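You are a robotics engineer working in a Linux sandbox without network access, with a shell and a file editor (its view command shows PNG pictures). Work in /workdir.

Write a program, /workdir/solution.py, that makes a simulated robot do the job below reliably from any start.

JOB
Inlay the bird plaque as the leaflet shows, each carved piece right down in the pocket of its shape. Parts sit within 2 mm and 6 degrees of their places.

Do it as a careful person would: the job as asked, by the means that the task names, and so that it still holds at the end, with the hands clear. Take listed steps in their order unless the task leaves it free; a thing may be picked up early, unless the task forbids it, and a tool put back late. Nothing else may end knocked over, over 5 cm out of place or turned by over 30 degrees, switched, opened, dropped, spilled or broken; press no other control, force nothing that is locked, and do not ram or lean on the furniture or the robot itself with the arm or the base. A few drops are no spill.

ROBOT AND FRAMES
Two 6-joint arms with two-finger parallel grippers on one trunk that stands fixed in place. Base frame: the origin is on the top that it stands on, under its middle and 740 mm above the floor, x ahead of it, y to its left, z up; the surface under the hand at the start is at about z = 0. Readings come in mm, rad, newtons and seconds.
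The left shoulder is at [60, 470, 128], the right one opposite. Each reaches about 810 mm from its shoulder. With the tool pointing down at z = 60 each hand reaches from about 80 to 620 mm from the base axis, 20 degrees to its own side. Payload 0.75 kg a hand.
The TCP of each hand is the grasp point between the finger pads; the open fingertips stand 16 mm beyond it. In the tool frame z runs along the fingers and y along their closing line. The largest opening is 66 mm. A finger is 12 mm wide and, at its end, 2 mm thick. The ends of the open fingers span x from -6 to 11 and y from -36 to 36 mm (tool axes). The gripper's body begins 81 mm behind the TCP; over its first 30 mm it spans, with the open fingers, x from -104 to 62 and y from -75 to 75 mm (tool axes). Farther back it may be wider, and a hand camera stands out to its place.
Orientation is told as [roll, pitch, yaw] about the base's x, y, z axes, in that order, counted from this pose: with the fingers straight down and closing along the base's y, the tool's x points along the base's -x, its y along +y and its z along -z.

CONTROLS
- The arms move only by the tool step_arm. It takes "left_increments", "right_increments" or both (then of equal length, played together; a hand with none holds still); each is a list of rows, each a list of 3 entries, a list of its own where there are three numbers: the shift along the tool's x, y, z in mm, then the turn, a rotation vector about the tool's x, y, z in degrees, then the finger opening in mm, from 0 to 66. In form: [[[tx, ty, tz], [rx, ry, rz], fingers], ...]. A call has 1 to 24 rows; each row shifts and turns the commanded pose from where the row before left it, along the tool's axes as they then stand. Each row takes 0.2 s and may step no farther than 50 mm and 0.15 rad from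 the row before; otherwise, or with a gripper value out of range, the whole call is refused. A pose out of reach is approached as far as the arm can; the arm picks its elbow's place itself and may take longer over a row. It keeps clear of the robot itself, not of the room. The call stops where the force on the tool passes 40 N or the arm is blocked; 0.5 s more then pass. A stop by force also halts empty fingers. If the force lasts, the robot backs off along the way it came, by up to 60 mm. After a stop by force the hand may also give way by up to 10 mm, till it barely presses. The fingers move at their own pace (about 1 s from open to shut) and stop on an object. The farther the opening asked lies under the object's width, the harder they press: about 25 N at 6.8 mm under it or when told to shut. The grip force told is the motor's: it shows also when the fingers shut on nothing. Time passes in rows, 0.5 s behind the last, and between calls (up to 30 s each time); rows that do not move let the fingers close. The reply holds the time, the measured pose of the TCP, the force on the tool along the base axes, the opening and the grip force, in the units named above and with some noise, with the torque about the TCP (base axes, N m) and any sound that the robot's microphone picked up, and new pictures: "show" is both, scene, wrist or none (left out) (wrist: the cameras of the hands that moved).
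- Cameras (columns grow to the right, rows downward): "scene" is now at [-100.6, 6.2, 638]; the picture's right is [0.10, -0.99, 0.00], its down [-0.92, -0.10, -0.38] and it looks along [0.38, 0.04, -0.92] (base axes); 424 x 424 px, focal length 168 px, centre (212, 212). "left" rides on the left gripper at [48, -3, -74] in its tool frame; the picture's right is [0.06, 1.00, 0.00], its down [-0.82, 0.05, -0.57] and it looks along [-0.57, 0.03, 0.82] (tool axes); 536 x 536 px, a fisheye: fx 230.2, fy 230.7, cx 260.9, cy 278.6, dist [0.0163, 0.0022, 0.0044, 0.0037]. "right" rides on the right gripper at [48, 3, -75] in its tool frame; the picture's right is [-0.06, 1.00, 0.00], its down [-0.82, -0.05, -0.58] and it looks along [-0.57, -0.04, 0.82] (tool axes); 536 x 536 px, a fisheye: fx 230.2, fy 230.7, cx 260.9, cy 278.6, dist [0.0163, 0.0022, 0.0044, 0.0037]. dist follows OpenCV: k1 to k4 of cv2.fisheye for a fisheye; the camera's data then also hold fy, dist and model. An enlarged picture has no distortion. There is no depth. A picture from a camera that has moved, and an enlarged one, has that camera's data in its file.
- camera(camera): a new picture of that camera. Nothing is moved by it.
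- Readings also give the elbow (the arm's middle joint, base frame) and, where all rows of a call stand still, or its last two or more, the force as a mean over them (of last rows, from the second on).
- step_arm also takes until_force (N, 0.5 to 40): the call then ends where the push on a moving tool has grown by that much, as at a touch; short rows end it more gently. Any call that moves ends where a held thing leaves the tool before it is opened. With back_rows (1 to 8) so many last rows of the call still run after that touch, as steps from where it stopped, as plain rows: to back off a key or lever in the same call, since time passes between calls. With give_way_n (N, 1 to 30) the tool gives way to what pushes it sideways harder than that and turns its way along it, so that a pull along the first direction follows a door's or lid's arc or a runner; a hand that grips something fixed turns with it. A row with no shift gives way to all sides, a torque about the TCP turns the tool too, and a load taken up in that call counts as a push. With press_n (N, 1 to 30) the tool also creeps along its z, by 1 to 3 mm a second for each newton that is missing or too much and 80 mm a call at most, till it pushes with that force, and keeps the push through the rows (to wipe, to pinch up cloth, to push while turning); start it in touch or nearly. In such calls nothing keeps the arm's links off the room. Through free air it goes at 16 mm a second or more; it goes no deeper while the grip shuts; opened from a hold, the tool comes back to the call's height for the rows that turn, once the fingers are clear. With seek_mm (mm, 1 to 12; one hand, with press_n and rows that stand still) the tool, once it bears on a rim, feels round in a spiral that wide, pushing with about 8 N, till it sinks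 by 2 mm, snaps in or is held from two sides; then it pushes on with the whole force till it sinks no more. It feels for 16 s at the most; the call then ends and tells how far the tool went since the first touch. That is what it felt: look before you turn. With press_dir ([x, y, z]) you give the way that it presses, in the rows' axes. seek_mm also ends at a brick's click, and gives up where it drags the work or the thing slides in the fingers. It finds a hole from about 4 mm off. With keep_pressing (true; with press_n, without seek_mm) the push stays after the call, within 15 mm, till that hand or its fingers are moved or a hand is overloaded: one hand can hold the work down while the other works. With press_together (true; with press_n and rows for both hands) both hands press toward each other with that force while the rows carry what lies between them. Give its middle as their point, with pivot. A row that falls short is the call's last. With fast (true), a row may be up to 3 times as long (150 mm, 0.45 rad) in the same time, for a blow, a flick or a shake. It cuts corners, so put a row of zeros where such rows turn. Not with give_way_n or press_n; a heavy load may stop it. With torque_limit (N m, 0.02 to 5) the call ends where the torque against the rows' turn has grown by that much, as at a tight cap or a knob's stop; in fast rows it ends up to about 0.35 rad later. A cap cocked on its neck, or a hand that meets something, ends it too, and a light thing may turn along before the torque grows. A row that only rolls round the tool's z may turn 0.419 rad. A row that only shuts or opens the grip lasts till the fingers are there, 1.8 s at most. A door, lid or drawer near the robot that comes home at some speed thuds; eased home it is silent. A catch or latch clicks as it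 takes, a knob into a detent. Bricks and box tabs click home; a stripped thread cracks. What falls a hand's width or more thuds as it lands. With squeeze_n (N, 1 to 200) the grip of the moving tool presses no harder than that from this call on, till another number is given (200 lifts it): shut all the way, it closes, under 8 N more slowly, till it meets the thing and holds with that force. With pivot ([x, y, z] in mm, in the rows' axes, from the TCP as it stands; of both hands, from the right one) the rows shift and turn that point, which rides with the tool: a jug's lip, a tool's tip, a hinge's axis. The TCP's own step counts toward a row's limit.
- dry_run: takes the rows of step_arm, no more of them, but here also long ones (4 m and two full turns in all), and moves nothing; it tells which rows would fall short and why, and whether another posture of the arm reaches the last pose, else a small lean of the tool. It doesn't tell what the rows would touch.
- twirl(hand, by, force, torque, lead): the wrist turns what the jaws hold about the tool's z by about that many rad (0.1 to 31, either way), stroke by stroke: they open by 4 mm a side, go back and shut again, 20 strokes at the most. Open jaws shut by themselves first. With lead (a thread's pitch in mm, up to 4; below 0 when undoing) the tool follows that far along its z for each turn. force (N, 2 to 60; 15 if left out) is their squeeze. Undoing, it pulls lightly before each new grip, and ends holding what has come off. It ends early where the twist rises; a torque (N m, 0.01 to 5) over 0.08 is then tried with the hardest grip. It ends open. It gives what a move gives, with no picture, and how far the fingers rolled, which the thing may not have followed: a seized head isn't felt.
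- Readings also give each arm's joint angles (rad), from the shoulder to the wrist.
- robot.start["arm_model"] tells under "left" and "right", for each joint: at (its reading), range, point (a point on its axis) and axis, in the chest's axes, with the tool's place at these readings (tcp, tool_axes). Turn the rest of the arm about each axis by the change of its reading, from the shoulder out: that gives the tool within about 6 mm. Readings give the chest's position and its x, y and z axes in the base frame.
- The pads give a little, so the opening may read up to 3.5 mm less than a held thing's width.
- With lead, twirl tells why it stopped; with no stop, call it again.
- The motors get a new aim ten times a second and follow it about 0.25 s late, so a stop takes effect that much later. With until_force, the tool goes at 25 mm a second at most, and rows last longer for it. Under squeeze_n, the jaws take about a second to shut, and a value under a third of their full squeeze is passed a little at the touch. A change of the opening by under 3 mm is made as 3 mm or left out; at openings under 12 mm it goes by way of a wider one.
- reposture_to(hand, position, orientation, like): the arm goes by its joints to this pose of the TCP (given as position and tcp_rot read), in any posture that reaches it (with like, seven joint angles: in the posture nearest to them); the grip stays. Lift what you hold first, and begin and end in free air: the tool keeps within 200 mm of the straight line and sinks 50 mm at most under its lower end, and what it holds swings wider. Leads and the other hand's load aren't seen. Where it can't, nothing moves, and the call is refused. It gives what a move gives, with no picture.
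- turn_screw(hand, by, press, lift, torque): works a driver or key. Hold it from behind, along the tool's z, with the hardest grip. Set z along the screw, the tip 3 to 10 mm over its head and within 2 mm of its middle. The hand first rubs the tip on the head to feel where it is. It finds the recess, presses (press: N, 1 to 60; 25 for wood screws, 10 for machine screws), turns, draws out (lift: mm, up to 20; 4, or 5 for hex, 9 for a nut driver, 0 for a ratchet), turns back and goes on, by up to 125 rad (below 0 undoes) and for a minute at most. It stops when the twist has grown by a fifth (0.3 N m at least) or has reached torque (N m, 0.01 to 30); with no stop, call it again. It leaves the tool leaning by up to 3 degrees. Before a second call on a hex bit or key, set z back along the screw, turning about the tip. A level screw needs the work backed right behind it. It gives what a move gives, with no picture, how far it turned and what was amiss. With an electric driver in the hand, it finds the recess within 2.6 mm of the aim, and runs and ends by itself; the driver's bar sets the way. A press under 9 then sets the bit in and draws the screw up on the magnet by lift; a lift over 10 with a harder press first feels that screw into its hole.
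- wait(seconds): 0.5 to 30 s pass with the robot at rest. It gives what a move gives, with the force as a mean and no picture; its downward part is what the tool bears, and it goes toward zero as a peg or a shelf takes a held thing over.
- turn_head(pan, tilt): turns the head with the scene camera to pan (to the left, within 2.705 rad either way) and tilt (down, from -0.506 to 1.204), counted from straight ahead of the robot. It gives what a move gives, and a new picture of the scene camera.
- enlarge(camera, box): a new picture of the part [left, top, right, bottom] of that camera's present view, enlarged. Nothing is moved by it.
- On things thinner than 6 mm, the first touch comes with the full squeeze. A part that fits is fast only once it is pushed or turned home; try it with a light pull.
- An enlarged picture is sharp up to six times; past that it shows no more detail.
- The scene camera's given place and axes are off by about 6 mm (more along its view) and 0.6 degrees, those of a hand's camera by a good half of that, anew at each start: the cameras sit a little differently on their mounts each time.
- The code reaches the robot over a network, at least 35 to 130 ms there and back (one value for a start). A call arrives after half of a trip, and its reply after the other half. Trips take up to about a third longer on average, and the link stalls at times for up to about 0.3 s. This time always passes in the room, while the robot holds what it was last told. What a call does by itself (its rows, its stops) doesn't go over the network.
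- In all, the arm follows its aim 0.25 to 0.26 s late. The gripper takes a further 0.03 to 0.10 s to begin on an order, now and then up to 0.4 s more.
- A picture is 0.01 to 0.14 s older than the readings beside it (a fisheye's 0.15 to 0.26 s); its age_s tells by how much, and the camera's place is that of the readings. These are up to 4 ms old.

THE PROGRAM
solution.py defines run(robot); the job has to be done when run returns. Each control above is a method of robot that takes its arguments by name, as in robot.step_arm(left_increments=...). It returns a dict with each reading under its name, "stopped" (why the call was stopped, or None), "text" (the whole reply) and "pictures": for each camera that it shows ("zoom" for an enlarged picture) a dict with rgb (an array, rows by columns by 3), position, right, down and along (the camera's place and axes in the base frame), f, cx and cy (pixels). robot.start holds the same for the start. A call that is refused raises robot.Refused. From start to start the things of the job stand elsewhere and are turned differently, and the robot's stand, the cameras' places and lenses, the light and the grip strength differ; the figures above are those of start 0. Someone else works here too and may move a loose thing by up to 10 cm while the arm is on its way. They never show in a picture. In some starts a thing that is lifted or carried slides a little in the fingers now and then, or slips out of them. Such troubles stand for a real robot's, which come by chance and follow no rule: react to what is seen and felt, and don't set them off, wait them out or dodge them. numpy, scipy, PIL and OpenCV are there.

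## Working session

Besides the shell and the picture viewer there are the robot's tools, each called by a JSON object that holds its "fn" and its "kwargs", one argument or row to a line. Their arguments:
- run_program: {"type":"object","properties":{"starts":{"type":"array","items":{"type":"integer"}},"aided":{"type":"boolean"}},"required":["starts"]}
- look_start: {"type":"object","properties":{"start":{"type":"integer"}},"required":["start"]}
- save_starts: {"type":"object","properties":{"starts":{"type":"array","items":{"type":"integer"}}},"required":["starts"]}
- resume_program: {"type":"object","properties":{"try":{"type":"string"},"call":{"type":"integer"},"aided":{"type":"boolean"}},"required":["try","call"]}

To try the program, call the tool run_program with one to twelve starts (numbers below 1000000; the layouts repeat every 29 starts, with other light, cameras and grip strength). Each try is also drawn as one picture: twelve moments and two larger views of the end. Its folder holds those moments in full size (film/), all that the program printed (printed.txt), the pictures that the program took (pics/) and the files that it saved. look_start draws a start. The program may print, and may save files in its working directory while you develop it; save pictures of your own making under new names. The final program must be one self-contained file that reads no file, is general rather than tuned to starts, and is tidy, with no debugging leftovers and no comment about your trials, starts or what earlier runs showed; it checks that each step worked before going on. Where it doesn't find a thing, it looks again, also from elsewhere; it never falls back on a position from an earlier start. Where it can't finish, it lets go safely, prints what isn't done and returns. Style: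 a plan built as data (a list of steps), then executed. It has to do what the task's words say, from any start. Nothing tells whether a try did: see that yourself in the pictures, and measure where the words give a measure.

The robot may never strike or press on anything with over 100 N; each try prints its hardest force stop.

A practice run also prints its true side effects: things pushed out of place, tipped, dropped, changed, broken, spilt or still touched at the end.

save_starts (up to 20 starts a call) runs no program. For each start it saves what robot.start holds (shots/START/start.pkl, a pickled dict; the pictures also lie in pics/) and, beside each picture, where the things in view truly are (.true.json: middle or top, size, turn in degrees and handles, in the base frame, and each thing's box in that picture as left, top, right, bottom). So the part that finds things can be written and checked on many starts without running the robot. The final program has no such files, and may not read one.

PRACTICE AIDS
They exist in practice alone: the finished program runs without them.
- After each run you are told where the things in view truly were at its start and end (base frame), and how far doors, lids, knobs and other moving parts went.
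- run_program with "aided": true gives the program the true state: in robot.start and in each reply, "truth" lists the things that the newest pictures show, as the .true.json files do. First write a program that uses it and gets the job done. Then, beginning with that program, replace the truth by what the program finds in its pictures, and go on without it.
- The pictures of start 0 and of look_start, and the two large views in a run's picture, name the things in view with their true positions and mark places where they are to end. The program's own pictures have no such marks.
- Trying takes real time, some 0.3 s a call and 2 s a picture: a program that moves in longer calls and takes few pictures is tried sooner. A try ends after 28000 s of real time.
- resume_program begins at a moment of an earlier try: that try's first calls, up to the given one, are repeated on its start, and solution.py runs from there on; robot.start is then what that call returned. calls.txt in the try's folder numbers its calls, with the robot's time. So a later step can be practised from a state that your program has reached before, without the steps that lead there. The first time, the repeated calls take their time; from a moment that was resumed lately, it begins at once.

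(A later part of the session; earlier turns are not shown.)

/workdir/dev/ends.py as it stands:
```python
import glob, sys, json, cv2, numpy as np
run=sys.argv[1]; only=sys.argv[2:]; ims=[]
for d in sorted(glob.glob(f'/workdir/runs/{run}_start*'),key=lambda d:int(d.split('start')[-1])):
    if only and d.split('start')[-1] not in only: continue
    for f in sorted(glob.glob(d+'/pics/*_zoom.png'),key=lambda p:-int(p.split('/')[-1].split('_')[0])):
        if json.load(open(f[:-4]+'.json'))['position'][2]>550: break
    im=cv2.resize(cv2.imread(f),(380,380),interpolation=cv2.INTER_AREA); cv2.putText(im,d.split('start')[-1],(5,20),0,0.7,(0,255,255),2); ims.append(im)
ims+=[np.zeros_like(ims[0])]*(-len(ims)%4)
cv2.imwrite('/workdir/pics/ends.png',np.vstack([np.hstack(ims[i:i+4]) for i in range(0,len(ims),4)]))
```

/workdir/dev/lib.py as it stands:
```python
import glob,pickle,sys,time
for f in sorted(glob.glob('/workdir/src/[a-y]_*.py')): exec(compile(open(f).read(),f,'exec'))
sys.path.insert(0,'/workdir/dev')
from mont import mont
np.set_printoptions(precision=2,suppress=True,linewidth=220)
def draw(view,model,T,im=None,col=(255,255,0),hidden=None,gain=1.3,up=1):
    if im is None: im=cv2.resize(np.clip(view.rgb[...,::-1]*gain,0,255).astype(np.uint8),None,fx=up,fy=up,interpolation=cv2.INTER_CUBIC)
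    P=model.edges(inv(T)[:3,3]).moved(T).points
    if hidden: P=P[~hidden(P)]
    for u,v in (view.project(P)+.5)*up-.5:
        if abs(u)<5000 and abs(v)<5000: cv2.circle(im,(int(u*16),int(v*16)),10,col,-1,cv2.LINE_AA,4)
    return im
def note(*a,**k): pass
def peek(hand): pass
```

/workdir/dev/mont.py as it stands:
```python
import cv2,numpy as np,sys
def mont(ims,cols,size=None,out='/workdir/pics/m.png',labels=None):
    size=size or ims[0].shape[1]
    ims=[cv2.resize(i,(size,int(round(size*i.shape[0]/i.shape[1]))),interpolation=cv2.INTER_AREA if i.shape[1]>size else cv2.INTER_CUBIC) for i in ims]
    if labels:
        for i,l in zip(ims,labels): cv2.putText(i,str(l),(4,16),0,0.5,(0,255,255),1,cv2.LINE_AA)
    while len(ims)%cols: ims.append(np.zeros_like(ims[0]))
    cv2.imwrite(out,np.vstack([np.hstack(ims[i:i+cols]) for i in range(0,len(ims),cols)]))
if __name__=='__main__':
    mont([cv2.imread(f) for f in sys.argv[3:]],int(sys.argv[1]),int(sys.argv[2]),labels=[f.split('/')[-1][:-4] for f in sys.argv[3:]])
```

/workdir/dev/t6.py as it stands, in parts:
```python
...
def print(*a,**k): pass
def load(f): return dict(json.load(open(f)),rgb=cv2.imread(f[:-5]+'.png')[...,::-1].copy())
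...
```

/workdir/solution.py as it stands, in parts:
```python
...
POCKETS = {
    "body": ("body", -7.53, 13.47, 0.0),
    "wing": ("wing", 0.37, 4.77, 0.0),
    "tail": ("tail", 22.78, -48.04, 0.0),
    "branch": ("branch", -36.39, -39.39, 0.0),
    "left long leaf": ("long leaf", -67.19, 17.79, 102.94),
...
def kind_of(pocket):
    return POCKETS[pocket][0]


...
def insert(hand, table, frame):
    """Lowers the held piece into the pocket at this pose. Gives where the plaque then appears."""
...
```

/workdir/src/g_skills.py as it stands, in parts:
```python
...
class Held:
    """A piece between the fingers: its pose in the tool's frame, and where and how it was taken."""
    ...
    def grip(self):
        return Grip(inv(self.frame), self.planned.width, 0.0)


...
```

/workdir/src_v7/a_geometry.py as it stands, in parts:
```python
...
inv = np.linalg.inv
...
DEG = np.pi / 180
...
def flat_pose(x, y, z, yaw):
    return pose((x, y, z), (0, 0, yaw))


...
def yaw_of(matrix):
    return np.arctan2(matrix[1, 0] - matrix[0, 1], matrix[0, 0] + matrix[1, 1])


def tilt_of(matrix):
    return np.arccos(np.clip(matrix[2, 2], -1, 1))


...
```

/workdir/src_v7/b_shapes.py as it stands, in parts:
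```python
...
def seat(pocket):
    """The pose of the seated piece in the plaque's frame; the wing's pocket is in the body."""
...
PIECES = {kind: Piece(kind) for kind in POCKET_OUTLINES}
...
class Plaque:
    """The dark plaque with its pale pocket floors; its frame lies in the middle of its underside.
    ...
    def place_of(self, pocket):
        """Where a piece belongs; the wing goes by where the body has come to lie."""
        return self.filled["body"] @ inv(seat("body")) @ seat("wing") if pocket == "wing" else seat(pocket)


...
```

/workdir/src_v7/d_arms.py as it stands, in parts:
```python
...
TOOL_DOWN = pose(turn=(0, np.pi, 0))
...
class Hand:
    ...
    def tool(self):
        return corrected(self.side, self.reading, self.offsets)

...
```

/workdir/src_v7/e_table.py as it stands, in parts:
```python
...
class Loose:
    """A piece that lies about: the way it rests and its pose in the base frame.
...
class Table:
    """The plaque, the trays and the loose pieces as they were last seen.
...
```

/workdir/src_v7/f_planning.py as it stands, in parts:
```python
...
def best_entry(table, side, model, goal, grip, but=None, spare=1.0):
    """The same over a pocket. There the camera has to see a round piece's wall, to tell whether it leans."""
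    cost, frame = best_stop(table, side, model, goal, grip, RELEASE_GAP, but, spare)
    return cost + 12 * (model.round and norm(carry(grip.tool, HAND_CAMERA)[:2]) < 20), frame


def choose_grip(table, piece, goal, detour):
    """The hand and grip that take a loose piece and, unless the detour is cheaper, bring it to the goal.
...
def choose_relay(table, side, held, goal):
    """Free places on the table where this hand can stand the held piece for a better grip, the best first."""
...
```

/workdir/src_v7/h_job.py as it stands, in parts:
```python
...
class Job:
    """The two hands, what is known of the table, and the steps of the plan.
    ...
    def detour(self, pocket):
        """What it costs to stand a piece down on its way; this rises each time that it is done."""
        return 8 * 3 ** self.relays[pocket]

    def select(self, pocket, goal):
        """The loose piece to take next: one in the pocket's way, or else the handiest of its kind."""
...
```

{"fn": "run_program", "kwargs": {
  "starts": [129,130,131,132,133,134,135,136,137,138,139,140]
}}

```text
start 129: the program ran to its end; ended at 662 s after 573 calls; force stops 0; side effects: none; picture: runs/031_start129/film.png
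truly, at the start (base frame, mm): walnut plaque middle [353.0, 20.0, 12.0], turned -169.0 degrees; bird body middle [401.0, 350.0, 16.0], turned -102.0 degrees; bird wing middle [411.0, 246.0, 15.0], turned -65.0 degrees; bird tail middle [325.0, 234.0, 16.0], turned -125.0 degrees; branch middle [281.0, 351.0, 15.0], turned -80.0 degrees; long leaf middle [401.0, -187.0, 15.0], turned -90.0 degrees; long leaf middle [400.0, -263.0, 15.0], turned -105.0 degrees; long leaf middle [400.0, -340.0, 15.0], turned -150.0 degrees; short leaf middle [296.0, -188.0, 15.0], turned -120.0 degrees; short leaf middle [296.0, -263.0, 15.0], turned -80.0 degrees; short leaf middle [296.0, -338.0, 15.0], turned -25.0 degrees; berry middle [257.0, 289.0, 15.0], turned -105.0 degrees; berry middle [260.0, 215.0, 15.0], turned -90.0 degrees; leaf tray middle [355.0, -265.0, 8.0], turned -90.0 degrees; bird tray middle [355.0, 305.0, 8.0], turned -90.0 degrees; leaflet middle [607.0, 13.0, 133.0], turned -92.0 degrees
truly, at the end (base frame, mm): walnut plaque middle [353.0, 20.0, 12.0], turned -169.0 degrees; bird body middle [364.0, 7.0, 28.0], turned -169.0 degrees; bird wing middle [353.0, 14.0, 41.0], turned -170.0 degrees; bird tail middle [320.0, 63.0, 28.0], turned -169.0 degrees; branch middle [380.0, 65.0, 27.0], turned -177.0 degrees; long leaf middle [276.0, 50.0, 27.0], turned 50.0 degrees; long leaf middle [302.0, -53.0, 27.0], turned 156.0 degrees; long leaf middle [423.0, 14.0, 27.0], turned -155.0 degrees; short leaf middle [431.0, -40.0, 27.0], turned -134.0 degrees; short leaf middle [406.0, 105.0, 27.0], turned -44.0 degrees; short leaf middle [287.0, 0.0, 27.0], turned 111.0 degrees; berry middle [351.0, 99.0, 27.0], turned -124.0 degrees; berry middle [348.0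, -61.0, 27.0], turned -154.0 degrees; bird tray middle [355.0, 305.0, 8.0], turned -90.0 degrees; leaf tray middle [355.0, -265.0, 8.0], turned -90.0 degrees; duster middle [321.0, -521.0, 19.0], its own corners [[269.0, -541.0, 7.0], [227.0, -470.0, 1.0], [317.0, -547.0, 44.0], [369.0, -599.0, 1.0]], 21% lying open
Looking again: the long leaf is not where it was.
Done: every piece is inlaid.

start 130: the program ran to its end; ended at 686 s after 594 calls; force stops 0; side effects: none; picture: runs/031_start130/film.png
truly, at the start (base frame, mm): walnut plaque middle [350.0, 32.0, 12.0], turned -81.0 degrees; bird body middle [401.0, 350.0, 16.0], turned -102.0 degrees; bird wing middle [411.0, 246.0, 15.0], turned -65.0 degrees; bird tail middle [325.0, 234.0, 16.0], turned -125.0 degrees; branch middle [281.0, 351.0, 15.0], turned -80.0 degrees; long leaf middle [401.0, -187.0, 15.0], turned -90.0 degrees; long leaf middle [400.0, -263.0, 15.0], turned -105.0 degrees; long leaf middle [400.0, -340.0, 15.0], turned -150.0 degrees; short leaf middle [296.0, -188.0, 15.0], turned -120.0 degrees; short leaf middle [296.0, -263.0, 15.0], turned -80.0 degrees; short leaf middle [296.0, -338.0, 15.0], turned -25.0 degrees; berry middle [243.0, 372.0, 15.0], turned 41.0 degrees; berry middle [260.0, 215.0, 15.0], turned -90.0 degrees; leaf tray middle [355.0, -265.0, 8.0], turned -90.0 degrees; bird tray middle [355.0, 305.0, 8.0], turned -90.0 degrees; leaflet middle [620.0, -8.0, 133.0], turned -91.0 degrees
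truly, at the end (base frame, mm): walnut plaque middle [350.0, 32.0, 12.0], turned -81.0 degrees; bird body middle [363.0, 42.0, 28.0], turned -81.0 degrees; bird wing middle [356.0, 33.0, 41.0], turned -81.0 degrees; bird tail middle [307.0, 0.0, 28.0], turned -81.0 degrees; branch middle [304.0, 60.0, 27.0], turned -89.0 degrees; long leaf middle [357.0, 101.0, 27.0], turned -65.0 degrees; long leaf middle [319.0, -44.0, 27.0], turned 140.0 degrees; long leaf middle [420.0, -20.0, 27.0], turned -116.0 degrees; short leaf middle [368.0, -36.0, 27.0], turned -161.0 degrees; short leaf middle [411.0, 109.0, 27.0], turned -45.0 degrees; short leaf middle [266.0, 87.0, 27.0], turned 45.0 degrees; berry middle [271.0, 31.0, 27.0], turned 50.0 degrees; bird tray middle [355.0, 305.0, 8.0], turned -90.0 degrees; leaf tray middle [355.0, -265.0, 8.0], turned -90.0 degrees; duster middle [321.0, -521.0, 19.0], its own corners [[269.0, -541.0, 7.0], [227.0, -470.0, 1.0], [317.0, -547.0, 44.0], [369.0, -599.0, 1.0]], 21% lying open; yellow plug middle [142.0, -655.0, 21.0], turned -90.0 degrees
Done: every piece is inlaid.

start 131: the program ran to its end; ended at 651 s after 598 calls; force stops 0; side effects: none; picture: runs/031_start131/film.png
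truly, at the start (base frame, mm): walnut plaque middle [342.0, 24.0, 12.0], turned -20.0 degrees; bird body middle [401.0, 350.0, 16.0], turned -102.0 degrees; bird wing middle [411.0, 245.0, 15.0], turned -65.0 degrees; bird tail middle [325.0, 234.0, 16.0], turned -125.0 degrees; branch middle [282.0, 351.0, 15.0], turned -80.0 degrees; long leaf middle [395.0, -187.0, 15.0], turned -91.0 degrees; long leaf middle [393.0, -263.0, 15.0], turned -106.0 degrees; long leaf middle [391.0, -339.0, 15.0], turned -151.0 degrees; short leaf middle [290.0, -185.0, 15.0], turned -121.0 degrees; short leaf middle [289.0, -260.0, 15.0], turned -81.0 degrees; short leaf middle [287.0, -335.0, 15.0], turned -26.0 degrees; berry middle [156.0, 253.0, 9.0], turned -19.0 degrees; berry middle [260.0, 215.0, 15.0], turned -90.0 degrees; leaf tray middle [348.0, -263.0, 8.0], turned -91.0 degrees; bird tray middle [355.0, 305.0, 8.0], turned -90.0 degrees; leaflet middle [612.0, 68.0, 133.0], turned -92.0 degrees
truly, at the end (base frame, mm): walnut plaque middle [342.0, 24.0, 12.0], turned -20.0 degrees; bird body middle [340.0, 41.0, 28.0], turned -20.0 degrees; bird wing middle [344.0, 30.0, 41.0], turned -20.0 degrees; bird tail middle [349.0, -29.0, 28.0], turned -20.0 degrees; branch middle [296.0, -1.0, 27.0], turned -28.0 degrees; long leaf middle [285.0, 64.0, 27.0], turned -5.0 degrees; long leaf middle [422.0, 61.0, 27.0], turned -55.0 degrees; long leaf middle [394.0, -41.0, 27.0], turned -161.0 degrees; short leaf middle [306.0, 115.0, 27.0], turned 14.0 degrees; short leaf middle [409.0, 7.0, 27.0], turned -100.0 degrees; short leaf middle [254.0, -22.0, 27.0], turned 105.0 degrees; berry middle [305.0, -45.0, 27.0], turned 124.0 degrees; berry middle [388.0, 91.0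, 27.0], turned -125.0 degrees; bird tray middle [355.0, 305.0, 8.0], turned -90.0 degrees; leaf tray middle [348.0, -263.0, 8.0], turned -91.0 degrees; duster middle [321.0, -521.0, 19.0], its own corners [[269.0, -541.0, 7.0], [227.0, -470.0, 1.0], [316.0, -547.0, 44.0], [369.0, -599.0, 1.0]], 21% lying open
Done: every piece is inlaid.

start 132: the program ran to its end; ended at 624 s after 592 calls; force stops 0; side effects: none; picture: runs/031_start132/film.png
truly, at the start (base frame, mm): walnut plaque middle [350.0, 14.0, 12.0], turned -84.0 degrees; bird body middle [401.0, 350.0, 16.0], turned -102.0 degrees; bird wing middle [411.0, 246.0, 15.0], turned -65.0 degrees; bird tail middle [325.0, 234.0, 16.0], turned -125.0 degrees; branch middle [281.0, 351.0, 15.0], turned -80.0 degrees; long leaf middle [401.0, -187.0, 15.0], turned -90.0 degrees; long leaf middle [400.0, -263.0, 15.0], turned -105.0 degrees; long leaf middle [400.0, -340.0, 15.0], turned -150.0 degrees; short leaf middle [296.0, -188.0, 15.0], turned -120.0 degrees; short leaf middle [296.0, -263.0, 15.0], turned -80.0 degrees; short leaf middle [296.0, -338.0, 15.0], turned -25.0 degrees; berry middle [156.0, 258.0, 9.0], turned 99.0 degrees; berry middle [260.0, 215.0, 15.0], turned -90.0 degrees; bird tray middle [355.0, 305.0, 8.0], turned -90.0 degrees; leaf tray middle [355.0, -265.0, 8.0], turned -90.0 degrees; leaflet middle [612.0, -15.0, 133.0], turned -89.0 degrees
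truly, at the end (base frame, mm): walnut plaque middle [350.0, 15.0, 12.0], turned -84.0 degrees; bird body middle [363.0, 24.0, 28.0], turned -84.0 degrees; bird wing middle [355.0, 15.0, 41.0], turned -84.0 degrees; bird tail middle [305.0, -15.0, 28.0], turned -84.0 degrees; branch middle [306.0, 45.0, 27.0], turned -92.0 degrees; long leaf middle [361.0, 84.0, 27.0], turned -68.0 degrees; long leaf middle [418.0, -41.0, 27.0], turned -119.0 degrees; long leaf middle [315.0, -59.0, 27.0], turned 136.0 degrees; short leaf middle [416.0, 89.0, 27.0], turned -49.0 degrees; short leaf middle [365.0, -53.0, 27.0], turned -164.0 degrees; short leaf middle [269.0, 74.0, 27.0], turned 41.0 degrees; berry middle [271.0, 18.0, 27.0], turned -179.0 degrees; berry middle [430.0, 3.0, 27.0], turned -141.0 degrees; bird tray middle [355.0, 305.0, 8.0], turned -90.0 degrees; leaf tray middle [355.0, -265.0, 8.0], turned -90.0 degrees; duster middle [321.0, -521.0, 19.0], its own corners [[269.0, -541.0, 7.0], [227.0, -470.0, 1.0], [317.0, -547.0, 44.0], [369.0, -599.0, 1.0]], 21% lying open
Done: every piece is inlaid.

start 133: the program ran to its end; ended at 629 s after 526 calls; force stops 0; side effects: none; picture: runs/031_start133/film.png
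truly, at the start (base frame, mm): walnut plaque middle [328.0, 16.0, 12.0], turned 177.0 degrees; bird body middle [401.0, 350.0, 16.0], turned -102.0 degrees; bird wing middle [411.0, 246.0, 15.0], turned -65.0 degrees; bird tail middle [325.0, 234.0, 16.0], turned -125.0 degrees; branch middle [281.0, 351.0, 15.0], turned -80.0 degrees; long leaf middle [400.0, -176.0, 15.0], turned -90.0 degrees; long leaf middle [400.0, -252.0, 15.0], turned -105.0 degrees; long leaf middle [399.0, -329.0, 15.0], turned -150.0 degrees; short leaf middle [295.0, -176.0, 15.0], turned -120.0 degrees; short leaf middle [295.0, -252.0, 15.0], turned -80.0 degrees; short leaf middle [295.0, -327.0, 15.0], turned -25.0 degrees; berry middle [235.0, 309.0, 15.0], turned 150.0 degrees; berry middle [260.0, 215.0, 15.0], turned -90.0 degrees; leaf tray middle [354.0, -254.0, 8.0], turned -90.0 degrees; bird tray middle [355.0, 305.0, 8.0], turned -90.0 degrees; leaflet middle [609.0, 22.0, 133.0], turned -92.0 degrees
truly, at the end (base frame, mm): walnut plaque middle [328.0, 16.0, 12.0], turned 177.0 degrees; bird body middle [335.0, 1.0, 28.0], turned 177.0 degrees; bird wing middle [328.0, 10.0, 41.0], turned 177.0 degrees; bird tail middle [306.0, 65.0, 28.0], turned 177.0 degrees; branch middle [365.0, 54.0, 27.0], turned 169.0 degrees; long leaf middle [261.0, 63.0, 27.0], turned 37.0 degrees; long leaf middle [263.0, -43.0, 27.0], turned 142.0 degrees; long leaf middle [395.0, -6.0, 27.0], turned -168.0 degrees; short leaf middle [391.0, -60.0, 27.0], turned -148.0 degrees; short leaf middle [260.0, 12.0, 27.0], turned 97.0 degrees; short leaf middle [399.0, 87.0, 27.0], turned -58.0 degrees; berry middle [344.0, 94.0, 27.0], turned 102.0 degrees; berry middle [304.0, -60.0,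 27.0], turned -107.0 degrees; bird tray middle [355.0, 305.0, 8.0], turned -90.0 degrees; leaf tray middle [354.0, -254.0, 8.0], turned -90.0 degrees; duster middle [321.0, -521.0, 19.0], its own corners [[269.0, -541.0, 7.0], [227.0, -470.0, 1.0], [317.0, -547.0, 44.0], [369.0, -599.0, 1.0]], 21% lying open
Looking again: the branch is not where it was.
Done: every piece is inlaid.

start 134: the program ran to its end; ended at 735 s after 684 calls; force stops 0; side effects: none; picture: runs/031_start134/film.png
truly, at the start (base frame, mm): walnut plaque middle [320.0, 11.0, 12.0], turned -82.0 degrees; bird body middle [401.0, 350.0, 16.0], turned -102.0 degrees; bird wing middle [411.0, 246.0, 15.0], turned -65.0 degrees; bird tail middle [325.0, 234.0, 16.0], turned -125.0 degrees; branch middle [281.0, 351.0, 15.0], turned -80.0 degrees; long leaf middle [401.0, -187.0, 15.0], turned -90.0 degrees; long leaf middle [400.0, -263.0, 15.0], turned -105.0 degrees; long leaf middle [400.0, -340.0, 15.0], turned -150.0 degrees; short leaf middle [296.0, -188.0, 15.0], turned -120.0 degrees; short leaf middle [296.0, -263.0, 15.0], turned -80.0 degrees; short leaf middle [296.0, -338.0, 15.0], turned -25.0 degrees; berry middle [166.0, 258.0, 9.0], turned -23.0 degrees; berry middle [260.0, 215.0, 15.0], turned -90.0 degrees; leaf tray middle [355.0, -265.0, 8.0], turned -90.0 degrees; bird tray middle [355.0, 305.0, 8.0], turned -90.0 degrees; leaflet middle [613.0, 20.0, 133.0], turned -90.0 degrees
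truly, at the end (base frame, mm): walnut plaque middle [320.0, 10.0, 12.0], turned -82.0 degrees; bird body middle [333.0, 21.0, 28.0], turned -82.0 degrees; bird wing middle [326.0, 11.0, 41.0], turned -81.0 degrees; bird tail middle [276.0, -20.0, 28.0], turned -82.0 degrees; branch middle [275.0, 40.0, 27.0], turned -89.0 degrees; long leaf middle [328.0, 80.0, 27.0], turned -67.0 degrees; long leaf middle [390.0, -43.0, 27.0], turned -116.0 degrees; long leaf middle [287.0, -65.0, 27.0], turned 139.0 degrees; short leaf middle [383.0, 87.0, 27.0], turned -47.0 degrees; short leaf middle [337.0, -56.0, 27.0], turned -162.0 degrees; short leaf middle [236.0, 66.0, 27.0], turned 44.0 degrees; berry middle [241.0, 11.0, 27.0], turned 43.0 degrees; berry middle [400.0, 2.0, 27.0], turned -111.0 degrees; bird tray middle [356.0, 305.0, 8.0], turned -90.0 degrees; leaf tray middle [355.0, -265.0, 8.0], turned -90.0 degrees; duster middle [321.0, -521.0, 19.0], its own corners [[269.0, -541.0, 7.0], [227.0, -470.0, 1.0], [317.0, -547.0, 44.0], [369.0, -599.0, 1.0]], 21% lying open
The left hand fell short: stopped in row 11 (left hand): the held thing left the tool; the commanded pose is now the measured one.
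Looking again: the hand was stopped with the berry.
Done: every piece is inlaid.

start 135: the program ran to its end; ended at 867 s after 735 calls; force stops 0; side effects: none; picture: runs/031_start135/film.png
truly, at the start (base frame, mm): walnut plaque middle [330.0, 74.0, 12.0], turned 16.0 degrees; bird body middle [401.0, 400.0, 16.0], turned -102.0 degrees; bird wing middle [411.0, 296.0, 15.0], turned -65.0 degrees; bird tail middle [325.0, 284.0, 16.0], turned -125.0 degrees; branch middle [281.0, 401.0, 15.0], turned -80.0 degrees; long leaf middle [401.0, -137.0, 15.0], turned -90.0 degrees; long leaf middle [400.0, -213.0, 15.0], turned -105.0 degrees; long leaf middle [400.0, -290.0, 15.0], turned -150.0 degrees; short leaf middle [296.0, -138.0, 15.0], turned -120.0 degrees; short leaf middle [296.0, -213.0, 15.0], turned -80.0 degrees; short leaf middle [296.0, -288.0, 15.0], turned -25.0 degrees; berry middle [254.0, 331.0, 15.0], turned 38.0 degrees; berry middle [260.0, 265.0, 15.0], turned -90.0 degrees; leaf tray middle [355.0, -215.0, 8.0], turned -90.0 degrees; bird tray middle [355.0, 355.0, 8.0], turned -90.0 degrees; leaflet middle [620.0, 45.0, 133.0], turned -89.0 degrees
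truly, at the end (base frame, mm): walnut plaque middle [330.0, 74.0, 12.0], turned 16.0 degrees; bird body middle [318.0, 86.0, 28.0], turned 16.0 degrees; bird wing middle [329.0, 81.0, 41.0], turned 16.0 degrees; bird tail middle [366.0, 35.0, 28.0], turned 16.0 degrees; branch middle [307.0, 26.0, 27.0], turned 8.0 degrees; long leaf middle [260.0, 73.0, 27.0], turned 31.0 degrees; long leaf middle [374.0, 151.0, 27.0], turned -18.0 degrees; long leaf middle [409.0, 53.0, 27.0], turned -124.0 degrees; short leaf middle [246.0, 126.0, 27.0], turned 51.0 degrees; short leaf middle [286.0, -15.0, 27.0], turned 140.0 degrees; short leaf middle [394.0, 100.0, 27.0], turned -65.0 degrees; berry middle [340.0, -5.0, 27.0], turned 145.0 degrees; berry middle [328.0, 154.0, 27.0], turned -88.0 degrees; bird tray middle [355.0, 355.0, 8.0], turned -90.0 degrees; duster middle [321.0, -471.0, 19.0], its own corners [[269.0, -491.0, 7.0], [227.0, -420.0, 1.0], [317.0, -497.0, 44.0], [369.0, -549.0, 1.0]], 21% lying open; leaf tray middle [355.0, -215.0, 8.0], turned -90.0 degrees
Looking again: there is no place to stand the short leaf.
Looking again: there is no place to stand the short leaf.
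Looking again: there is no place to stand the short leaf.
Done: every piece is inlaid.

start 136: the program ran to its end; ended at 613 s after 561 calls; force stops 0; side effects: none; picture: runs/031_start136/film.png
truly, at the start (base frame, mm): walnut plaque middle [334.0, 25.0, 12.0], turned -77.0 degrees; bird body middle [401.0, 350.0, 16.0], turned -102.0 degrees; bird wing middle [411.0, 246.0, 15.0], turned -65.0 degrees; bird tail middle [325.0, 234.0, 16.0], turned -125.0 degrees; branch middle [281.0, 351.0, 15.0], turned -80.0 degrees; long leaf middle [401.0, -187.0, 15.0], turned -90.0 degrees; long leaf middle [400.0, -263.0, 15.0], turned -105.0 degrees; long leaf middle [400.0, -340.0, 15.0], turned -150.0 degrees; short leaf middle [296.0, -188.0, 15.0], turned -120.0 degrees; short leaf middle [296.0, -263.0, 15.0], turned -80.0 degrees; short leaf middle [296.0, -338.0, 15.0], turned -25.0 degrees; berry middle [145.0, 263.0, 9.0], turned 70.0 degrees; berry middle [260.0, 215.0, 15.0], turned -90.0 degrees; leaf tray middle [355.0, -265.0, 8.0], turned -90.0 degrees; bird tray middle [355.0, 305.0, 8.0], turned -90.0 degrees; leaflet middle [610.0, 25.0, 133.0], turned -93.0 degrees
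truly, at the end (base frame, mm): walnut plaque middle [334.0, 25.0, 12.0], turned -77.0 degrees; bird body middle [347.0, 36.0, 28.0], turned -77.0 degrees; bird wing middle [340.0, 27.0, 41.0], turned -77.0 degrees; bird tail middle [293.0, -9.0, 28.0], turned -77.0 degrees; branch middle [288.0, 51.0, 27.0], turned -85.0 degrees; long leaf middle [338.0, 95.0, 27.0], turned -62.0 degrees; long leaf middle [409.0, -22.0, 27.0], turned -112.0 degrees; long leaf middle [309.0, -53.0, 27.0], turned 143.0 degrees; short leaf middle [391.0, 106.0, 27.0], turned -43.0 degrees; short leaf middle [358.0, -40.0, 27.0], turned -157.0 degrees; short leaf middle [247.0, 74.0, 27.0], turned 48.0 degrees; berry middle [255.0, 20.0, 27.0], turned -24.0 degrees; bird tray middle [355.0, 305.0, 8.0], turned -90.0 degrees; leaf tray middle [355.0, -265.0, 8.0], turned -90.0 degrees; duster middle [321.0, -521.0, 19.0], its own corners [[269.0, -541.0, 7.0], [227.0, -470.0, 1.0], [317.0, -547.0, 44.0], [369.0, -599.0, 1.0]], 21% lying open; leaflet middle [610.0, 25.0, 133.0], turned -93.0 degrees
Done: every piece is inlaid.

start 137: the program ran to its end; ended at 613 s after 587 calls; force stops 0; side effects: none; picture: runs/031_start137/film.png
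truly, at the start (base frame, mm): walnut plaque middle [293.0, 30.0, 12.0], turned -107.0 degrees; bird body middle [401.0, 350.0, 16.0], turned -102.0 degrees; bird wing middle [411.0, 245.0, 15.0], turned -65.0 degrees; bird tail middle [325.0, 234.0, 16.0], turned -125.0 degrees; branch middle [282.0, 351.0, 15.0], turned -80.0 degrees; long leaf middle [401.0, -187.0, 15.0], turned -90.0 degrees; long leaf middle [400.0, -264.0, 15.0], turned -105.0 degrees; long leaf middle [400.0, -340.0, 15.0], turned -150.0 degrees; short leaf middle [296.0, -188.0, 15.0], turned -120.0 degrees; short leaf middle [296.0, -263.0, 15.0], turned -80.0 degrees; short leaf middle [296.0, -338.0, 15.0], turned -25.0 degrees; berry middle [225.0, 382.0, 15.0], turned -90.0 degrees; berry middle [260.0, 215.0, 15.0], turned -90.0 degrees; leaf tray middle [355.0, -265.0, 8.0], turned -90.0 degrees; leaflet middle [616.0, 26.0, 133.0], turned -90.0 degrees; bird tray middle [355.0, 305.0, 8.0], turned -90.0 degrees
truly, at the end (base frame, mm): walnut plaque middle [293.0, 30.0, 12.0], turned -107.0 degrees; bird body middle [309.0, 34.0, 28.0], turned -107.0 degrees; bird wing middle [298.0, 29.0, 41.0], turned -107.0 degrees; bird tail middle [241.0, 21.0, 28.0], turned -107.0 degrees; branch middle [265.0, 76.0, 27.0], turned -114.0 degrees; long leaf middle [335.0, -48.0, 27.0], turned -141.0 degrees; long leaf middle [232.0, -25.0, 27.0], turned 113.0 degrees; long leaf middle [331.0, 90.0, 27.0], turned -92.0 degrees; short leaf middle [242.0, 115.0, 27.0], turned 18.0 degrees; short leaf middle [280.0, -38.0, 27.0], turned 173.0 degrees; short leaf middle [382.0, 73.0, 27.0], turned -72.0 degrees; berry middle [222.0, 64.0, 27.0], turned 14.0 degrees; berry middle [362.0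, -12.0, 27.0], turned -107.0 degrees; bird tray middle [352.0, 306.0, 8.0], turned -90.0 degrees; leaf tray middle [355.0, -265.0, 8.0], turned -90.0 degrees; duster middle [321.0, -521.0, 19.0], its own corners [[269.0, -541.0, 7.0], [227.0, -470.0, 1.0], [316.0, -547.0, 44.0], [369.0, -599.0, 1.0]], 21% lying open
Looking again: the short leaf is not where it was.
Done: every piece is inlaid.

start 138: the program ran to its end; ended at 598 s after 561 calls; force stops 0; side effects: none; picture: runs/031_start138/film.png
truly, at the start (base frame, mm): walnut plaque middle [263.0, 29.0, 12.0], turned -168.0 degrees; bird body middle [401.0, 350.0, 16.0], turned -102.0 degrees; bird wing middle [411.0, 246.0, 15.0], turned -65.0 degrees; bird tail middle [325.0, 234.0, 16.0], turned -125.0 degrees; branch middle [281.0, 351.0, 15.0], turned -80.0 degrees; long leaf middle [401.0, -187.0, 15.0], turned -90.0 degrees; long leaf middle [400.0, -263.0, 15.0], turned -105.0 degrees; long leaf middle [400.0, -340.0, 15.0], turned -150.0 degrees; short leaf middle [296.0, -188.0, 15.0], turned -120.0 degrees; short leaf middle [296.0, -263.0, 15.0], turned -80.0 degrees; short leaf middle [296.0, -338.0, 15.0], turned -25.0 degrees; berry middle [119.0, 252.0, 9.0], turned 137.0 degrees; berry middle [260.0, 215.0, 15.0], turned -90.0 degrees; leaf tray middle [355.0, -265.0, 8.0], turned -90.0 degrees; bird tray middle [355.0, 305.0, 8.0], turned -90.0 degrees; leaflet middle [610.0, 75.0, 133.0], turned -92.0 degrees
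truly, at the end (base frame, mm): walnut plaque middle [263.0, 29.0, 12.0], turned -168.0 degrees; bird body middle [273.0, 16.0, 28.0], turned -168.0 degrees; bird wing middle [263.0, 22.0, 41.0], turned -168.0 degrees; bird tail middle [230.0, 71.0, 28.0], turned -168.0 degrees; branch middle [289.0, 75.0, 27.0], turned -177.0 degrees; long leaf middle [186.0, 57.0, 27.0], turned 51.0 degrees; long leaf middle [214.0, -44.0, 27.0], turned 157.0 degrees; long leaf middle [332.0, 24.0, 27.0], turned -153.0 degrees; short leaf middle [197.0, 7.0, 27.0], turned 112.0 degrees; short leaf middle [342.0, -30.0, 27.0], turned -133.0 degrees; short leaf middle [314.0, 115.0, 27.0], turned -44.0 degrees; berry middle [258.0, 108.0, 27.0], turned 148.0 degrees; berry middle [259.0, -51.0, 27.0], turned -108.0 degrees; bird tray middle [355.0, 305.0, 8.0], turned -90.0 degrees; leaf tray middle [355.0, -265.0, 8.0], turned -90.0 degrees; duster middle [321.0, -521.0, 19.0], its own corners [[269.0, -541.0, 7.0], [227.0, -470.0, 1.0], [317.0, -547.0, 44.0], [369.0, -599.0, 1.0]], 21% lying open
Done: every piece is inlaid.

start 139: the program ran to its end; ended at 591 s after 514 calls; force stops 0; side effects: none; picture: runs/031_start139/film.png
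truly, at the start (base frame, mm): walnut plaque middle [258.0, 36.0, 12.0], turned -82.0 degrees; bird body middle [401.0, 350.0, 16.0], turned -102.0 degrees; bird wing middle [411.0, 245.0, 15.0], turned -65.0 degrees; bird tail middle [325.0, 234.0, 16.0], turned -125.0 degrees; branch middle [282.0, 351.0, 15.0], turned -80.0 degrees; long leaf middle [399.0, -185.0, 15.0], turned -90.0 degrees; long leaf middle [399.0, -262.0, 15.0], turned -105.0 degrees; long leaf middle [399.0, -338.0, 15.0], turned -150.0 degrees; short leaf middle [294.0, -186.0, 15.0], turned -120.0 degrees; short leaf middle [295.0, -262.0, 15.0], turned -80.0 degrees; short leaf middle [295.0, -337.0, 15.0], turned -25.0 degrees; berry middle [240.0, 364.0, 15.0], turned 68.0 degrees; berry middle [260.0, 215.0, 15.0], turned -90.0 degrees; leaf tray middle [354.0, -263.0, 8.0], turned -90.0 degrees; bird tray middle [355.0, 305.0, 8.0], turned -90.0 degrees; leaflet middle [610.0, 0.0, 133.0], turned -92.0 degrees
truly, at the end (base frame, mm): walnut plaque middle [258.0, 35.0, 12.0], turned -82.0 degrees; bird body middle [271.0, 45.0, 28.0], turned -82.0 degrees; bird wing middle [264.0, 36.0, 41.0], turned -82.0 degrees; bird tail middle [214.0, 5.0, 28.0], turned -82.0 degrees; branch middle [213.0, 64.0, 27.0], turned -90.0 degrees; long leaf middle [267.0, 104.0, 27.0], turned -67.0 degrees; long leaf middle [328.0, -18.0, 27.0], turned -117.0 degrees; long leaf middle [225.0, -41.0, 27.0], turned 139.0 degrees; short leaf middle [321.0, 111.0, 27.0], turned -47.0 degrees; short leaf middle [276.0, -33.0, 27.0], turned -162.0 degrees; short leaf middle [175.0, 91.0, 27.0], turned 43.0 degrees; berry middle [179.0, 35.0, 27.0], turned 46.0 degrees; berry middle [338.0, 27.0,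 27.0], turned -97.0 degrees; bird tray middle [355.0, 305.0, 8.0], turned -90.0 degrees; leaf tray middle [354.0, -263.0, 8.0], turned -90.0 degrees; duster middle [321.0, -521.0, 19.0], its own corners [[269.0, -541.0, 7.0], [227.0, -470.0, 1.0], [316.0, -547.0, 44.0], [369.0, -599.0, 1.0]], 21% lying open
Done: every piece is inlaid.

start 140: the program ran to its end; ended at 626 s after 569 calls; force stops 0; side effects: none; picture: runs/031_start140/film.png
truly, at the start (base frame, mm): walnut plaque middle [359.0, 13.0, 12.0], turned -14.0 degrees; bird body middle [401.0, 350.0, 16.0], turned -102.0 degrees; bird wing middle [411.0, 246.0, 15.0], turned -65.0 degrees; bird tail middle [325.0, 234.0, 16.0], turned -125.0 degrees; branch middle [281.0, 351.0, 15.0], turned -80.0 degrees; long leaf middle [401.0, -187.0, 15.0], turned -90.0 degrees; long leaf middle [400.0, -263.0, 15.0], turned -105.0 degrees; long leaf middle [400.0, -340.0, 15.0], turned -150.0 degrees; short leaf middle [296.0, -188.0, 15.0], turned -120.0 degrees; short leaf middle [296.0, -263.0, 15.0], turned -80.0 degrees; short leaf middle [296.0, -338.0, 15.0], turned -25.0 degrees; berry middle [235.0, 366.0, 15.0], turned -179.0 degrees; berry middle [260.0, 215.0, 15.0], turned -90.0 degrees; leaf tray middle [355.0, -265.0, 8.0], turned -90.0 degrees; bird tray middle [355.0, 305.0, 8.0], turned -90.0 degrees; leaflet middle [614.0, 13.0, 133.0], turned -91.0 degrees
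truly, at the end (base frame, mm): walnut plaque middle [296.0, 22.0, 12.0], turned -14.0 degrees; bird body middle [292.0, 39.0, 28.0], turned -13.0 degrees; bird wing middle [298.0, 29.0, 41.0], turned -14.0 degrees; bird tail middle [308.0, -30.0, 28.0], turned -14.0 degrees; branch middle [253.0, -8.0, 27.0], turned -21.0 degrees; long leaf middle [235.0, 56.0, 27.0], turned 1.0 degrees; long leaf middle [371.0, 67.0, 27.0], turned -48.0 degrees; long leaf middle [354.0, -37.0, 27.0], turned -154.0 degrees; short leaf middle [365.0, 13.0, 27.0], turned -94.0 degrees; short leaf middle [249.0, 109.0, 27.0], turned 21.0 degrees; short leaf middle [214.0, -34.0, 27.0], turned 111.0 degrees; berry middle [266.0, -50.0, 27.0], turned -13.0 degrees; berry middle [334.0, 93.0, 27.0], turned -104.0 degrees; bird tray middle [355.0, 305.0, 8.0], turned -90.0 degrees; leaf tray middle [355.0, -265.0, 8.0], turned -90.0 degrees; duster middle [321.0, -521.0, 19.0], its own corners [[269.0, -541.0, 7.0], [227.0, -470.0, 1.0], [317.0, -547.0, 44.0], [369.0, -599.0, 1.0]], 21% lying open
Looking again: the plaque is not where it was.
Done: every piece is inlaid.
```

```bash
cd /workdir && python3 dev/ends.py 031 && cat > dev/meas.py <<'E'
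import numpy as np, sys
sys.path.insert(0,'/workdir')
import solution as S
def measure(T):
    kinds=["body","wing","tail","branch"]+["long leaf"]*3+["short leaf"]*3+["berry"]*2; rel={}
    for st,t in T.items():
        r=[list(map(float,x.split())) for x in t.split('|')]; px,py,pa=r[0]
        for k,(x,y,z,a) in zip(kinds,r[1:]):
            c,s=np.cos(np.radians(pa)),np.sin(np.radians(pa)); u=(c*(x-px)+s*(y-py), -s*(x-px)+c*(y-py))
            n=min((n for n in S.POCKETS if S.kind_of(n)==k),key=lambda n:np.hypot(u[0]-S.POCKETS[n][1],u[1]-S.POCKETS[n][2]))
            rel.setdefault(n,[]).append((*u,z,(a-pa+180)%360-180))
    for n,v in rel.items():
        v=np.array(v); m=v.mean(0)
        print(f"{n:18}",len(v),m.round(1),'max dev mm %.1f'%np.hypot(*(v-m)[:,:2].T).max(),'' if 'berry' in n else 'deg %.1f'%np.abs(v-m)[:,3].max(), sorted(set(v[:,2].tolist())))
E
python3 - <<'E'
import sys; sys.path.insert(0,'/workdir/dev')
from meas import measure
measure({
129:"353 20 -169|364 7 28 -169|353 14 41 -170|320 63 28 -169|380 65 27 -177|276 50 27 50|302 -53 27 156|423 14 27 -155|431 -40 27 -134|406 105 27 -44|287 0 27 111|351 99 27 0|348 -61 27 0",
130:"350 32 -81|363 42 28 -81|356 33 41 -81|307 0 28 -81|304 60 27 -89|357 101 27 -65|319 -44 27 140|420 -20 27 -116|368 -36 27 -161|411 109 27 -45|266 87 27 45|271 31 27 0",
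131:"342 24 -20|340 41 28 -20|344 30 41 -20|349 -29 28 -20|296 -1 27 -28|285 64 27 -5|422 61 27 -55|394 -41 27 -161|306 115 27 14|409 7 27 -100|254 -22 27 105|305 -45 27 0|388 91 27 0",
132:"350 15 -84|363 24 28 -84|355 15 41 -84|305 -15 28 -84|306 45 27 -92|361 84 27 -68|418 -41 27 -119|315 -59 27 136|416 89 27 -49|365 -53 27 -164|269 74 27 41|271 18 27 0|430 3 27 0",
133:"328 16 177|335 1 28 177|328 10 41 177|306 65 28 177|365 54 27 169|261 63 27 37|263 -43 27 142|395 -6 27 -168|391 -60 27 -148|260 12 27 97|399 87 27 -58|344 94 27 0|304 -60 27 0",
134:"320 10 -82|333 21 28 -82|326 11 41 -81|276 -20 28 -82|275 40 27 -89|328 80 27 -67|390 -43 27 -116|287 -65 27 139|383 87 27 -47|337 -56 27 -162|236 66 27 44|241 11 27 0|400 2 27 0",
135:"330 74 16|318 86 28 16|329 81 41 16|366 35 28 16|307 26 27 8|260 73 27 31|374 151 27 -18|409 53 27 -124|246 126 27 51|286 -15 27 140|394 100 27 -65|340 -5 27 0|328 154 27 0",
136:"334 25 -77|347 36 28 -77|340 27 41 -77|293 -9 28 -77|288 51 27 -85|338 95 27 -62|409 -22 27 -112|309 -53 27 143|391 106 27 -43|358 -40 27 -157|247 74 27 48|255 20 27 0",
137:"293 30 -107|309 34 28 -107|298 29 41 -107|241 21 28 -107|265 76 27 -114|335 -48 27 -141|232 -25 27 113|331 90 27 -92|242 115 27 18|280 -38 27 173|382 73 27 -72|222 64 27 0|362 -12 27 0",
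138:"263 29 -168|273 16 28 -168|263 22 41 -168|230 71 28 -168|289 75 27 -177|186 57 27 51|214 -44 27 157|332 24 27 -153|197 7 27 112|342 -30 27 -133|314 115 27 -44|258 108 27 0|259 -51 27 0",
139:"258 35 -82|271 45 28 -82|264 36 41 -82|214 5 28 -82|213 64 27 -90|267 104 27 -67|328 -18 27 -117|225 -41 27 139|321 111 27 -47|276 -33 27 -162|175 91 27 43|179 35 27 0|338 27 27 0",
140:"296 22 -14|292 39 28 -13|298 29 41 -14|308 -30 28 -14|253 -8 27 -21|235 56 27 1|371 67 27 -48|354 -37 27 -154|365 13 27 -94|249 109 27 21|214 -34 27 111|266 -50 27 0|334 93 27 0"})
E
ls shots | wc -l; python3 - <<'E'
import glob,json
for f in sorted(glob.glob('/workdir/shots/*/pics/*scene*.true.json'),key=lambda f:int(f.split('/')[3])):
    d=json.load(open(f)); d=d if isinstance(d,list) else d.get('things',d)
    g={x['name']:x for x in d}
    c=lambda n:[round(v) for v in g[n].get('centre',g[n].get('middle'))[:2]] if n in g else None
    if abs(c('bird tray')[1]-305)>15 or abs(c('bird tray')[0]-355)>15 or abs(c('leaf tray')[0]-355)>15: print(f.split('/')[3],c('bird tray'),c('leaf tray'),c('leaflet'),c('walnut plaque'))
E
```

```text
body               12 [-8.  14.7 28.   0.1] max dev mm 1.1 deg 0.9 [28.0]
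wing               12 [ 0.2  6.2 41.   0. ] max dev mm 1.4 deg 1.0 [41.0]
tail               12 [ 24.2 -47.7  28.    0. ] max dev mm 1.0 deg 0.0 [28.0]
branch             12 [-35.1 -39.9  27.   -7.8] max dev mm 1.2 deg 1.2 [27.0]
lower long leaf    12 [  70.2  -42.9   27.  -140. ] max dev mm 1.3 deg 1.0 [27.0]
upper long leaf    12 [ 62.6  62.   27.  -34.7] max dev mm 1.4 deg 0.7 [27.0]
left long leaf     12 [-67.5  18.5  27.   15.1] max dev mm 1.3 deg 1.1 [27.0]
upper short leaf   12 [-66.3  73.2  27.   34.9] max dev mm 1.6 deg 1.1 [27.0]
lower short leaf   12 [-67.1 -74.   27.  125. ] max dev mm 1.4 deg 1.0 [27.0]
right short leaf   12 [ 68.9   7.7  27.  -80.1] max dev mm 1.2 deg 0.9 [27.0]
lower berry        12 [-11.8 -78.1  27.   57.6] max dev mm 1.3  [27.0]
upper berry        10 [19.9 78.  27.  53.3] max dev mm 0.9  [27.0]
29
19 [355, 355] [355, -215] [620, 45] [330, 74]
27 [355, 355] [348, -203] [607, 85] [365, 65]
```

View /workdir/pics/ends.png

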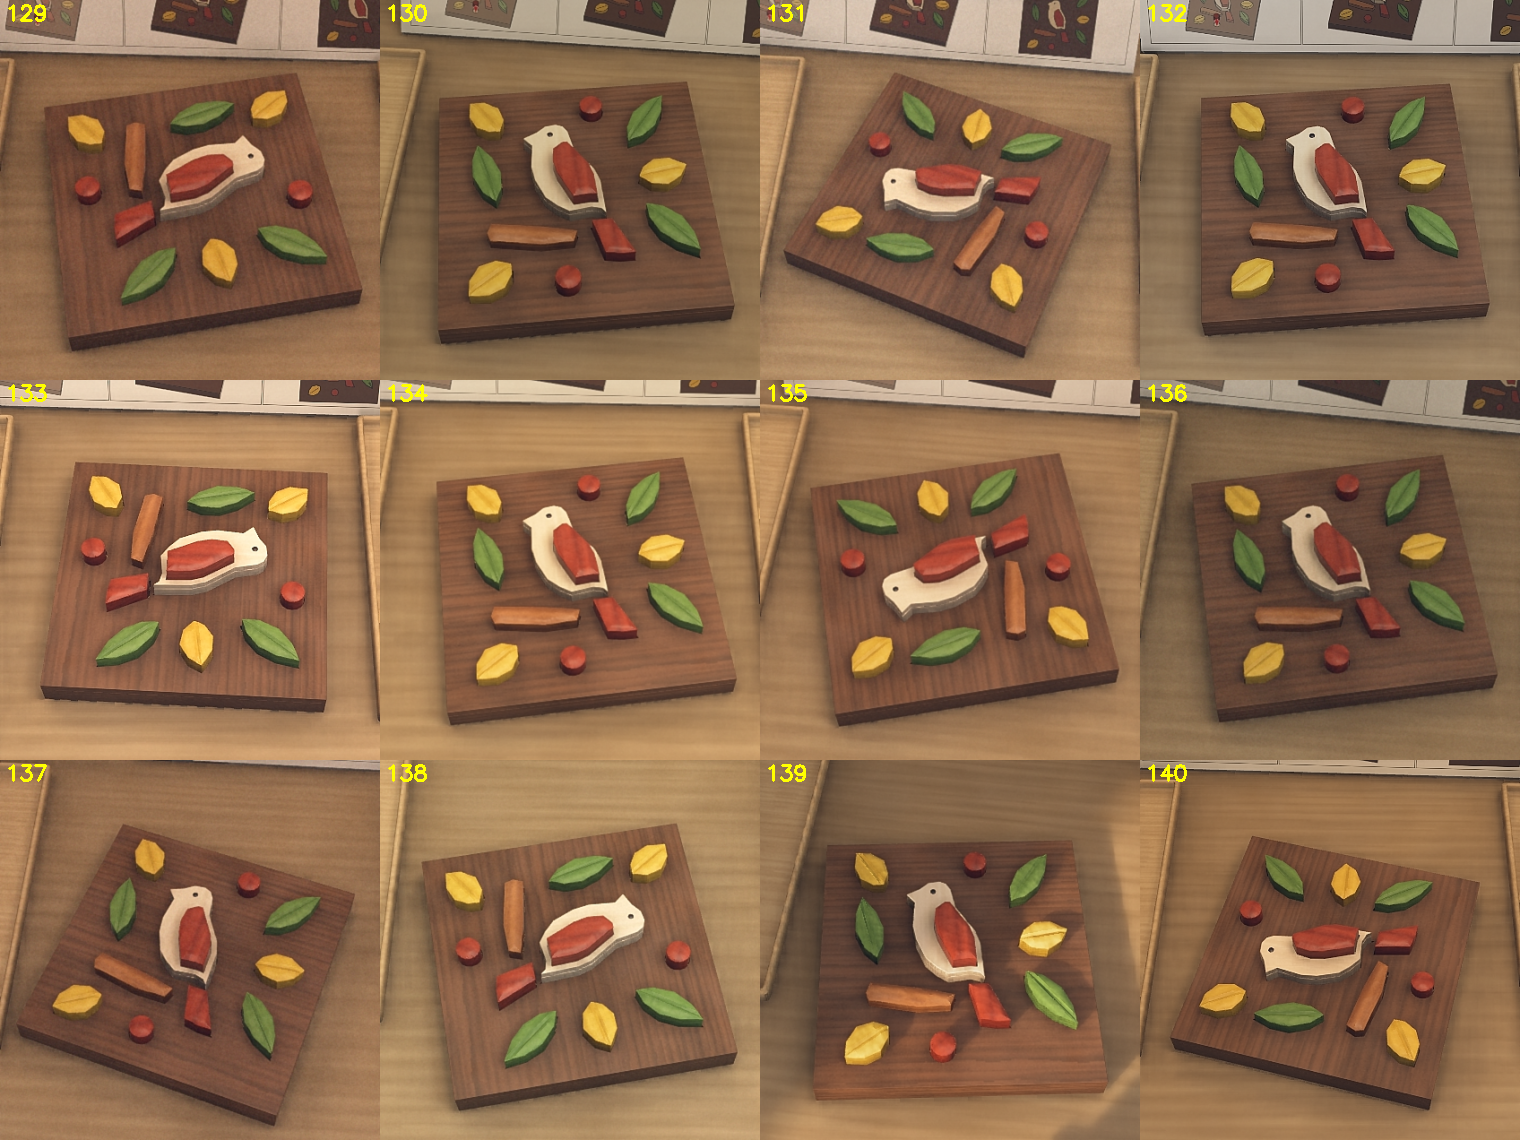

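```bash
cd /workdir && cat > dev/t9.py <<'E'
"""planner alone: which pockets need relays, and which get stuck"""
import sys,builtins,types
exec(open('/workdir/dev/lib.py').read())
real=print
def print(*a,**k): pass
BASE=[("body",401,350,-102),("wing",411,245,-65),("tail",325,234,-125),("branch",282,351,-80),("long leaf",401,-187,-90),("long leaf",400,-264,-105),("long leaf",400,-340,-150),
      ("short leaf",296,-188,-120),("short leaf",296,-263,-80),("short leaf",296,-338,-25),("berry",260,215,0),("berry",240,330,0)]
# truth's turn minus my yaw
OFF={"body":-0.,"wing":0.,"tail":0.,"branch":-7.8,"long leaf":-87.8,"short leaf":-91.7,"berry":0}
def table_for(px,py,pa,dy,dx=0):
    t=Table.__new__(Table); t.plaque=Plaque(); t.frame=flat_pose(px,py,0,pa*DEG)
    t.trays=[flat_pose(355+dx,305+dy,0,0),flat_pose(355+dx,-265+dy,0,0)]; t.mistaken,t.setbacks=[],[]
    t.loose=[Loose(PIECES[k],flat_pose(x+dx,y+dy,6.3,(a-OFF[k])*DEG)) for k,x,y,a in BASE]; return t
def simulate(px,py,pa,dy,dx=0,verbose=False,rng=None):
    job=Job.__new__(Job); t=job.table=table_for(px,py,pa,dy,dx); job.plaque=t.plaque; job.relays=Counter(); out=[]
    for pocket in POCKETS:
        goal=t.frame@t.plaque.place_of(pocket) if pocket!='wing' or 'body' in t.plaque.filled else None
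        for n in range(6):
            piece=job.select(pocket,goal); cost,side,grip,frame=choose_grip(t,piece,goal,job.detour(pocket))
            if cost>150+job.detour(pocket): out.append((pocket,'unreachable')); break
            t.loose.remove(piece); held=Held(piece.model,inv(grip.tool),frame,grip)
            c,_=best_entry(t,side,held.model,goal,held.grip,spare=0.4)
            if verbose: real(pocket,side,'lean',round((np.pi-tilt_of(grip.tool))/DEG),'cost %.1f entry %.1f'%(cost,c),frame[:2,3].round(),round(yaw_of(frame@grip.tool@TOOL_DOWN)/DEG))
            if c<job.detour(pocket)+4:
                if c>12: out.append((pocket,'dear',round(c)))
                break
            job.relays[pocket]+=1; aside=choose_relay(t,side,held,goal)
            if not aside: out.append((pocket,'no place')); t.loose.append(piece)
            else: t.loose.append(Loose(piece.model,aside[0]))
        else: out.append((pocket,'STUCK'))
        t.plaque.filled[pocket]=seat(pocket)
    return sum(job.relays.values()),max(job.relays.values(),default=0),out
if __name__=='__main__':
    t0=time.time(); real(simulate(*map(float,sys.argv[1:]),verbose=True),time.time()-t0)
E
python3 dev/t9.py 330 74 16 50
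```

```text
body left lean 0 cost 0.5 entry 0.0 [401. 400.] -164
wing left lean 0 cost -0.1 entry 0.0 [411. 295.] -133
tail left lean 0 cost 0.9 entry 0.5 [325. 284.] 165
branch left lean 10 cost -0.2 entry 0.4 [282. 401.] -80
left long leaf right lean 20 cost 1.2 entry 0.8 [ 401. -137.] 8
upper long leaf right lean 0 cost 7.5 entry inf [ 400. -214.] -7
upper long leaf left lean 0 cost -0.5 entry 0.1 [160. -20.] -65
lower long leaf right lean 0 cost 7.5 entry inf [ 400. -290.] 128
lower long leaf left lean 10 cost -0.1 entry 0.3 [160. -20.] -125
upper short leaf left lean 30 cost 3.5 entry 0.1 [ 296. -138.] 138
right short leaf right lean 30 cost 3.5 entry 1.1 [ 296. -288.] 89
lower short leaf right lean 0 cost 0.3 entry 0.2 [ 296. -213.] 178
upper berry left lean 0 cost -0.4 entry 0.0 [260. 265.] -48
lower berry left lean 10 cost 1.2 entry 0.7 [240. 380.] -18
(2, 1, []) 13.46890902519226
```

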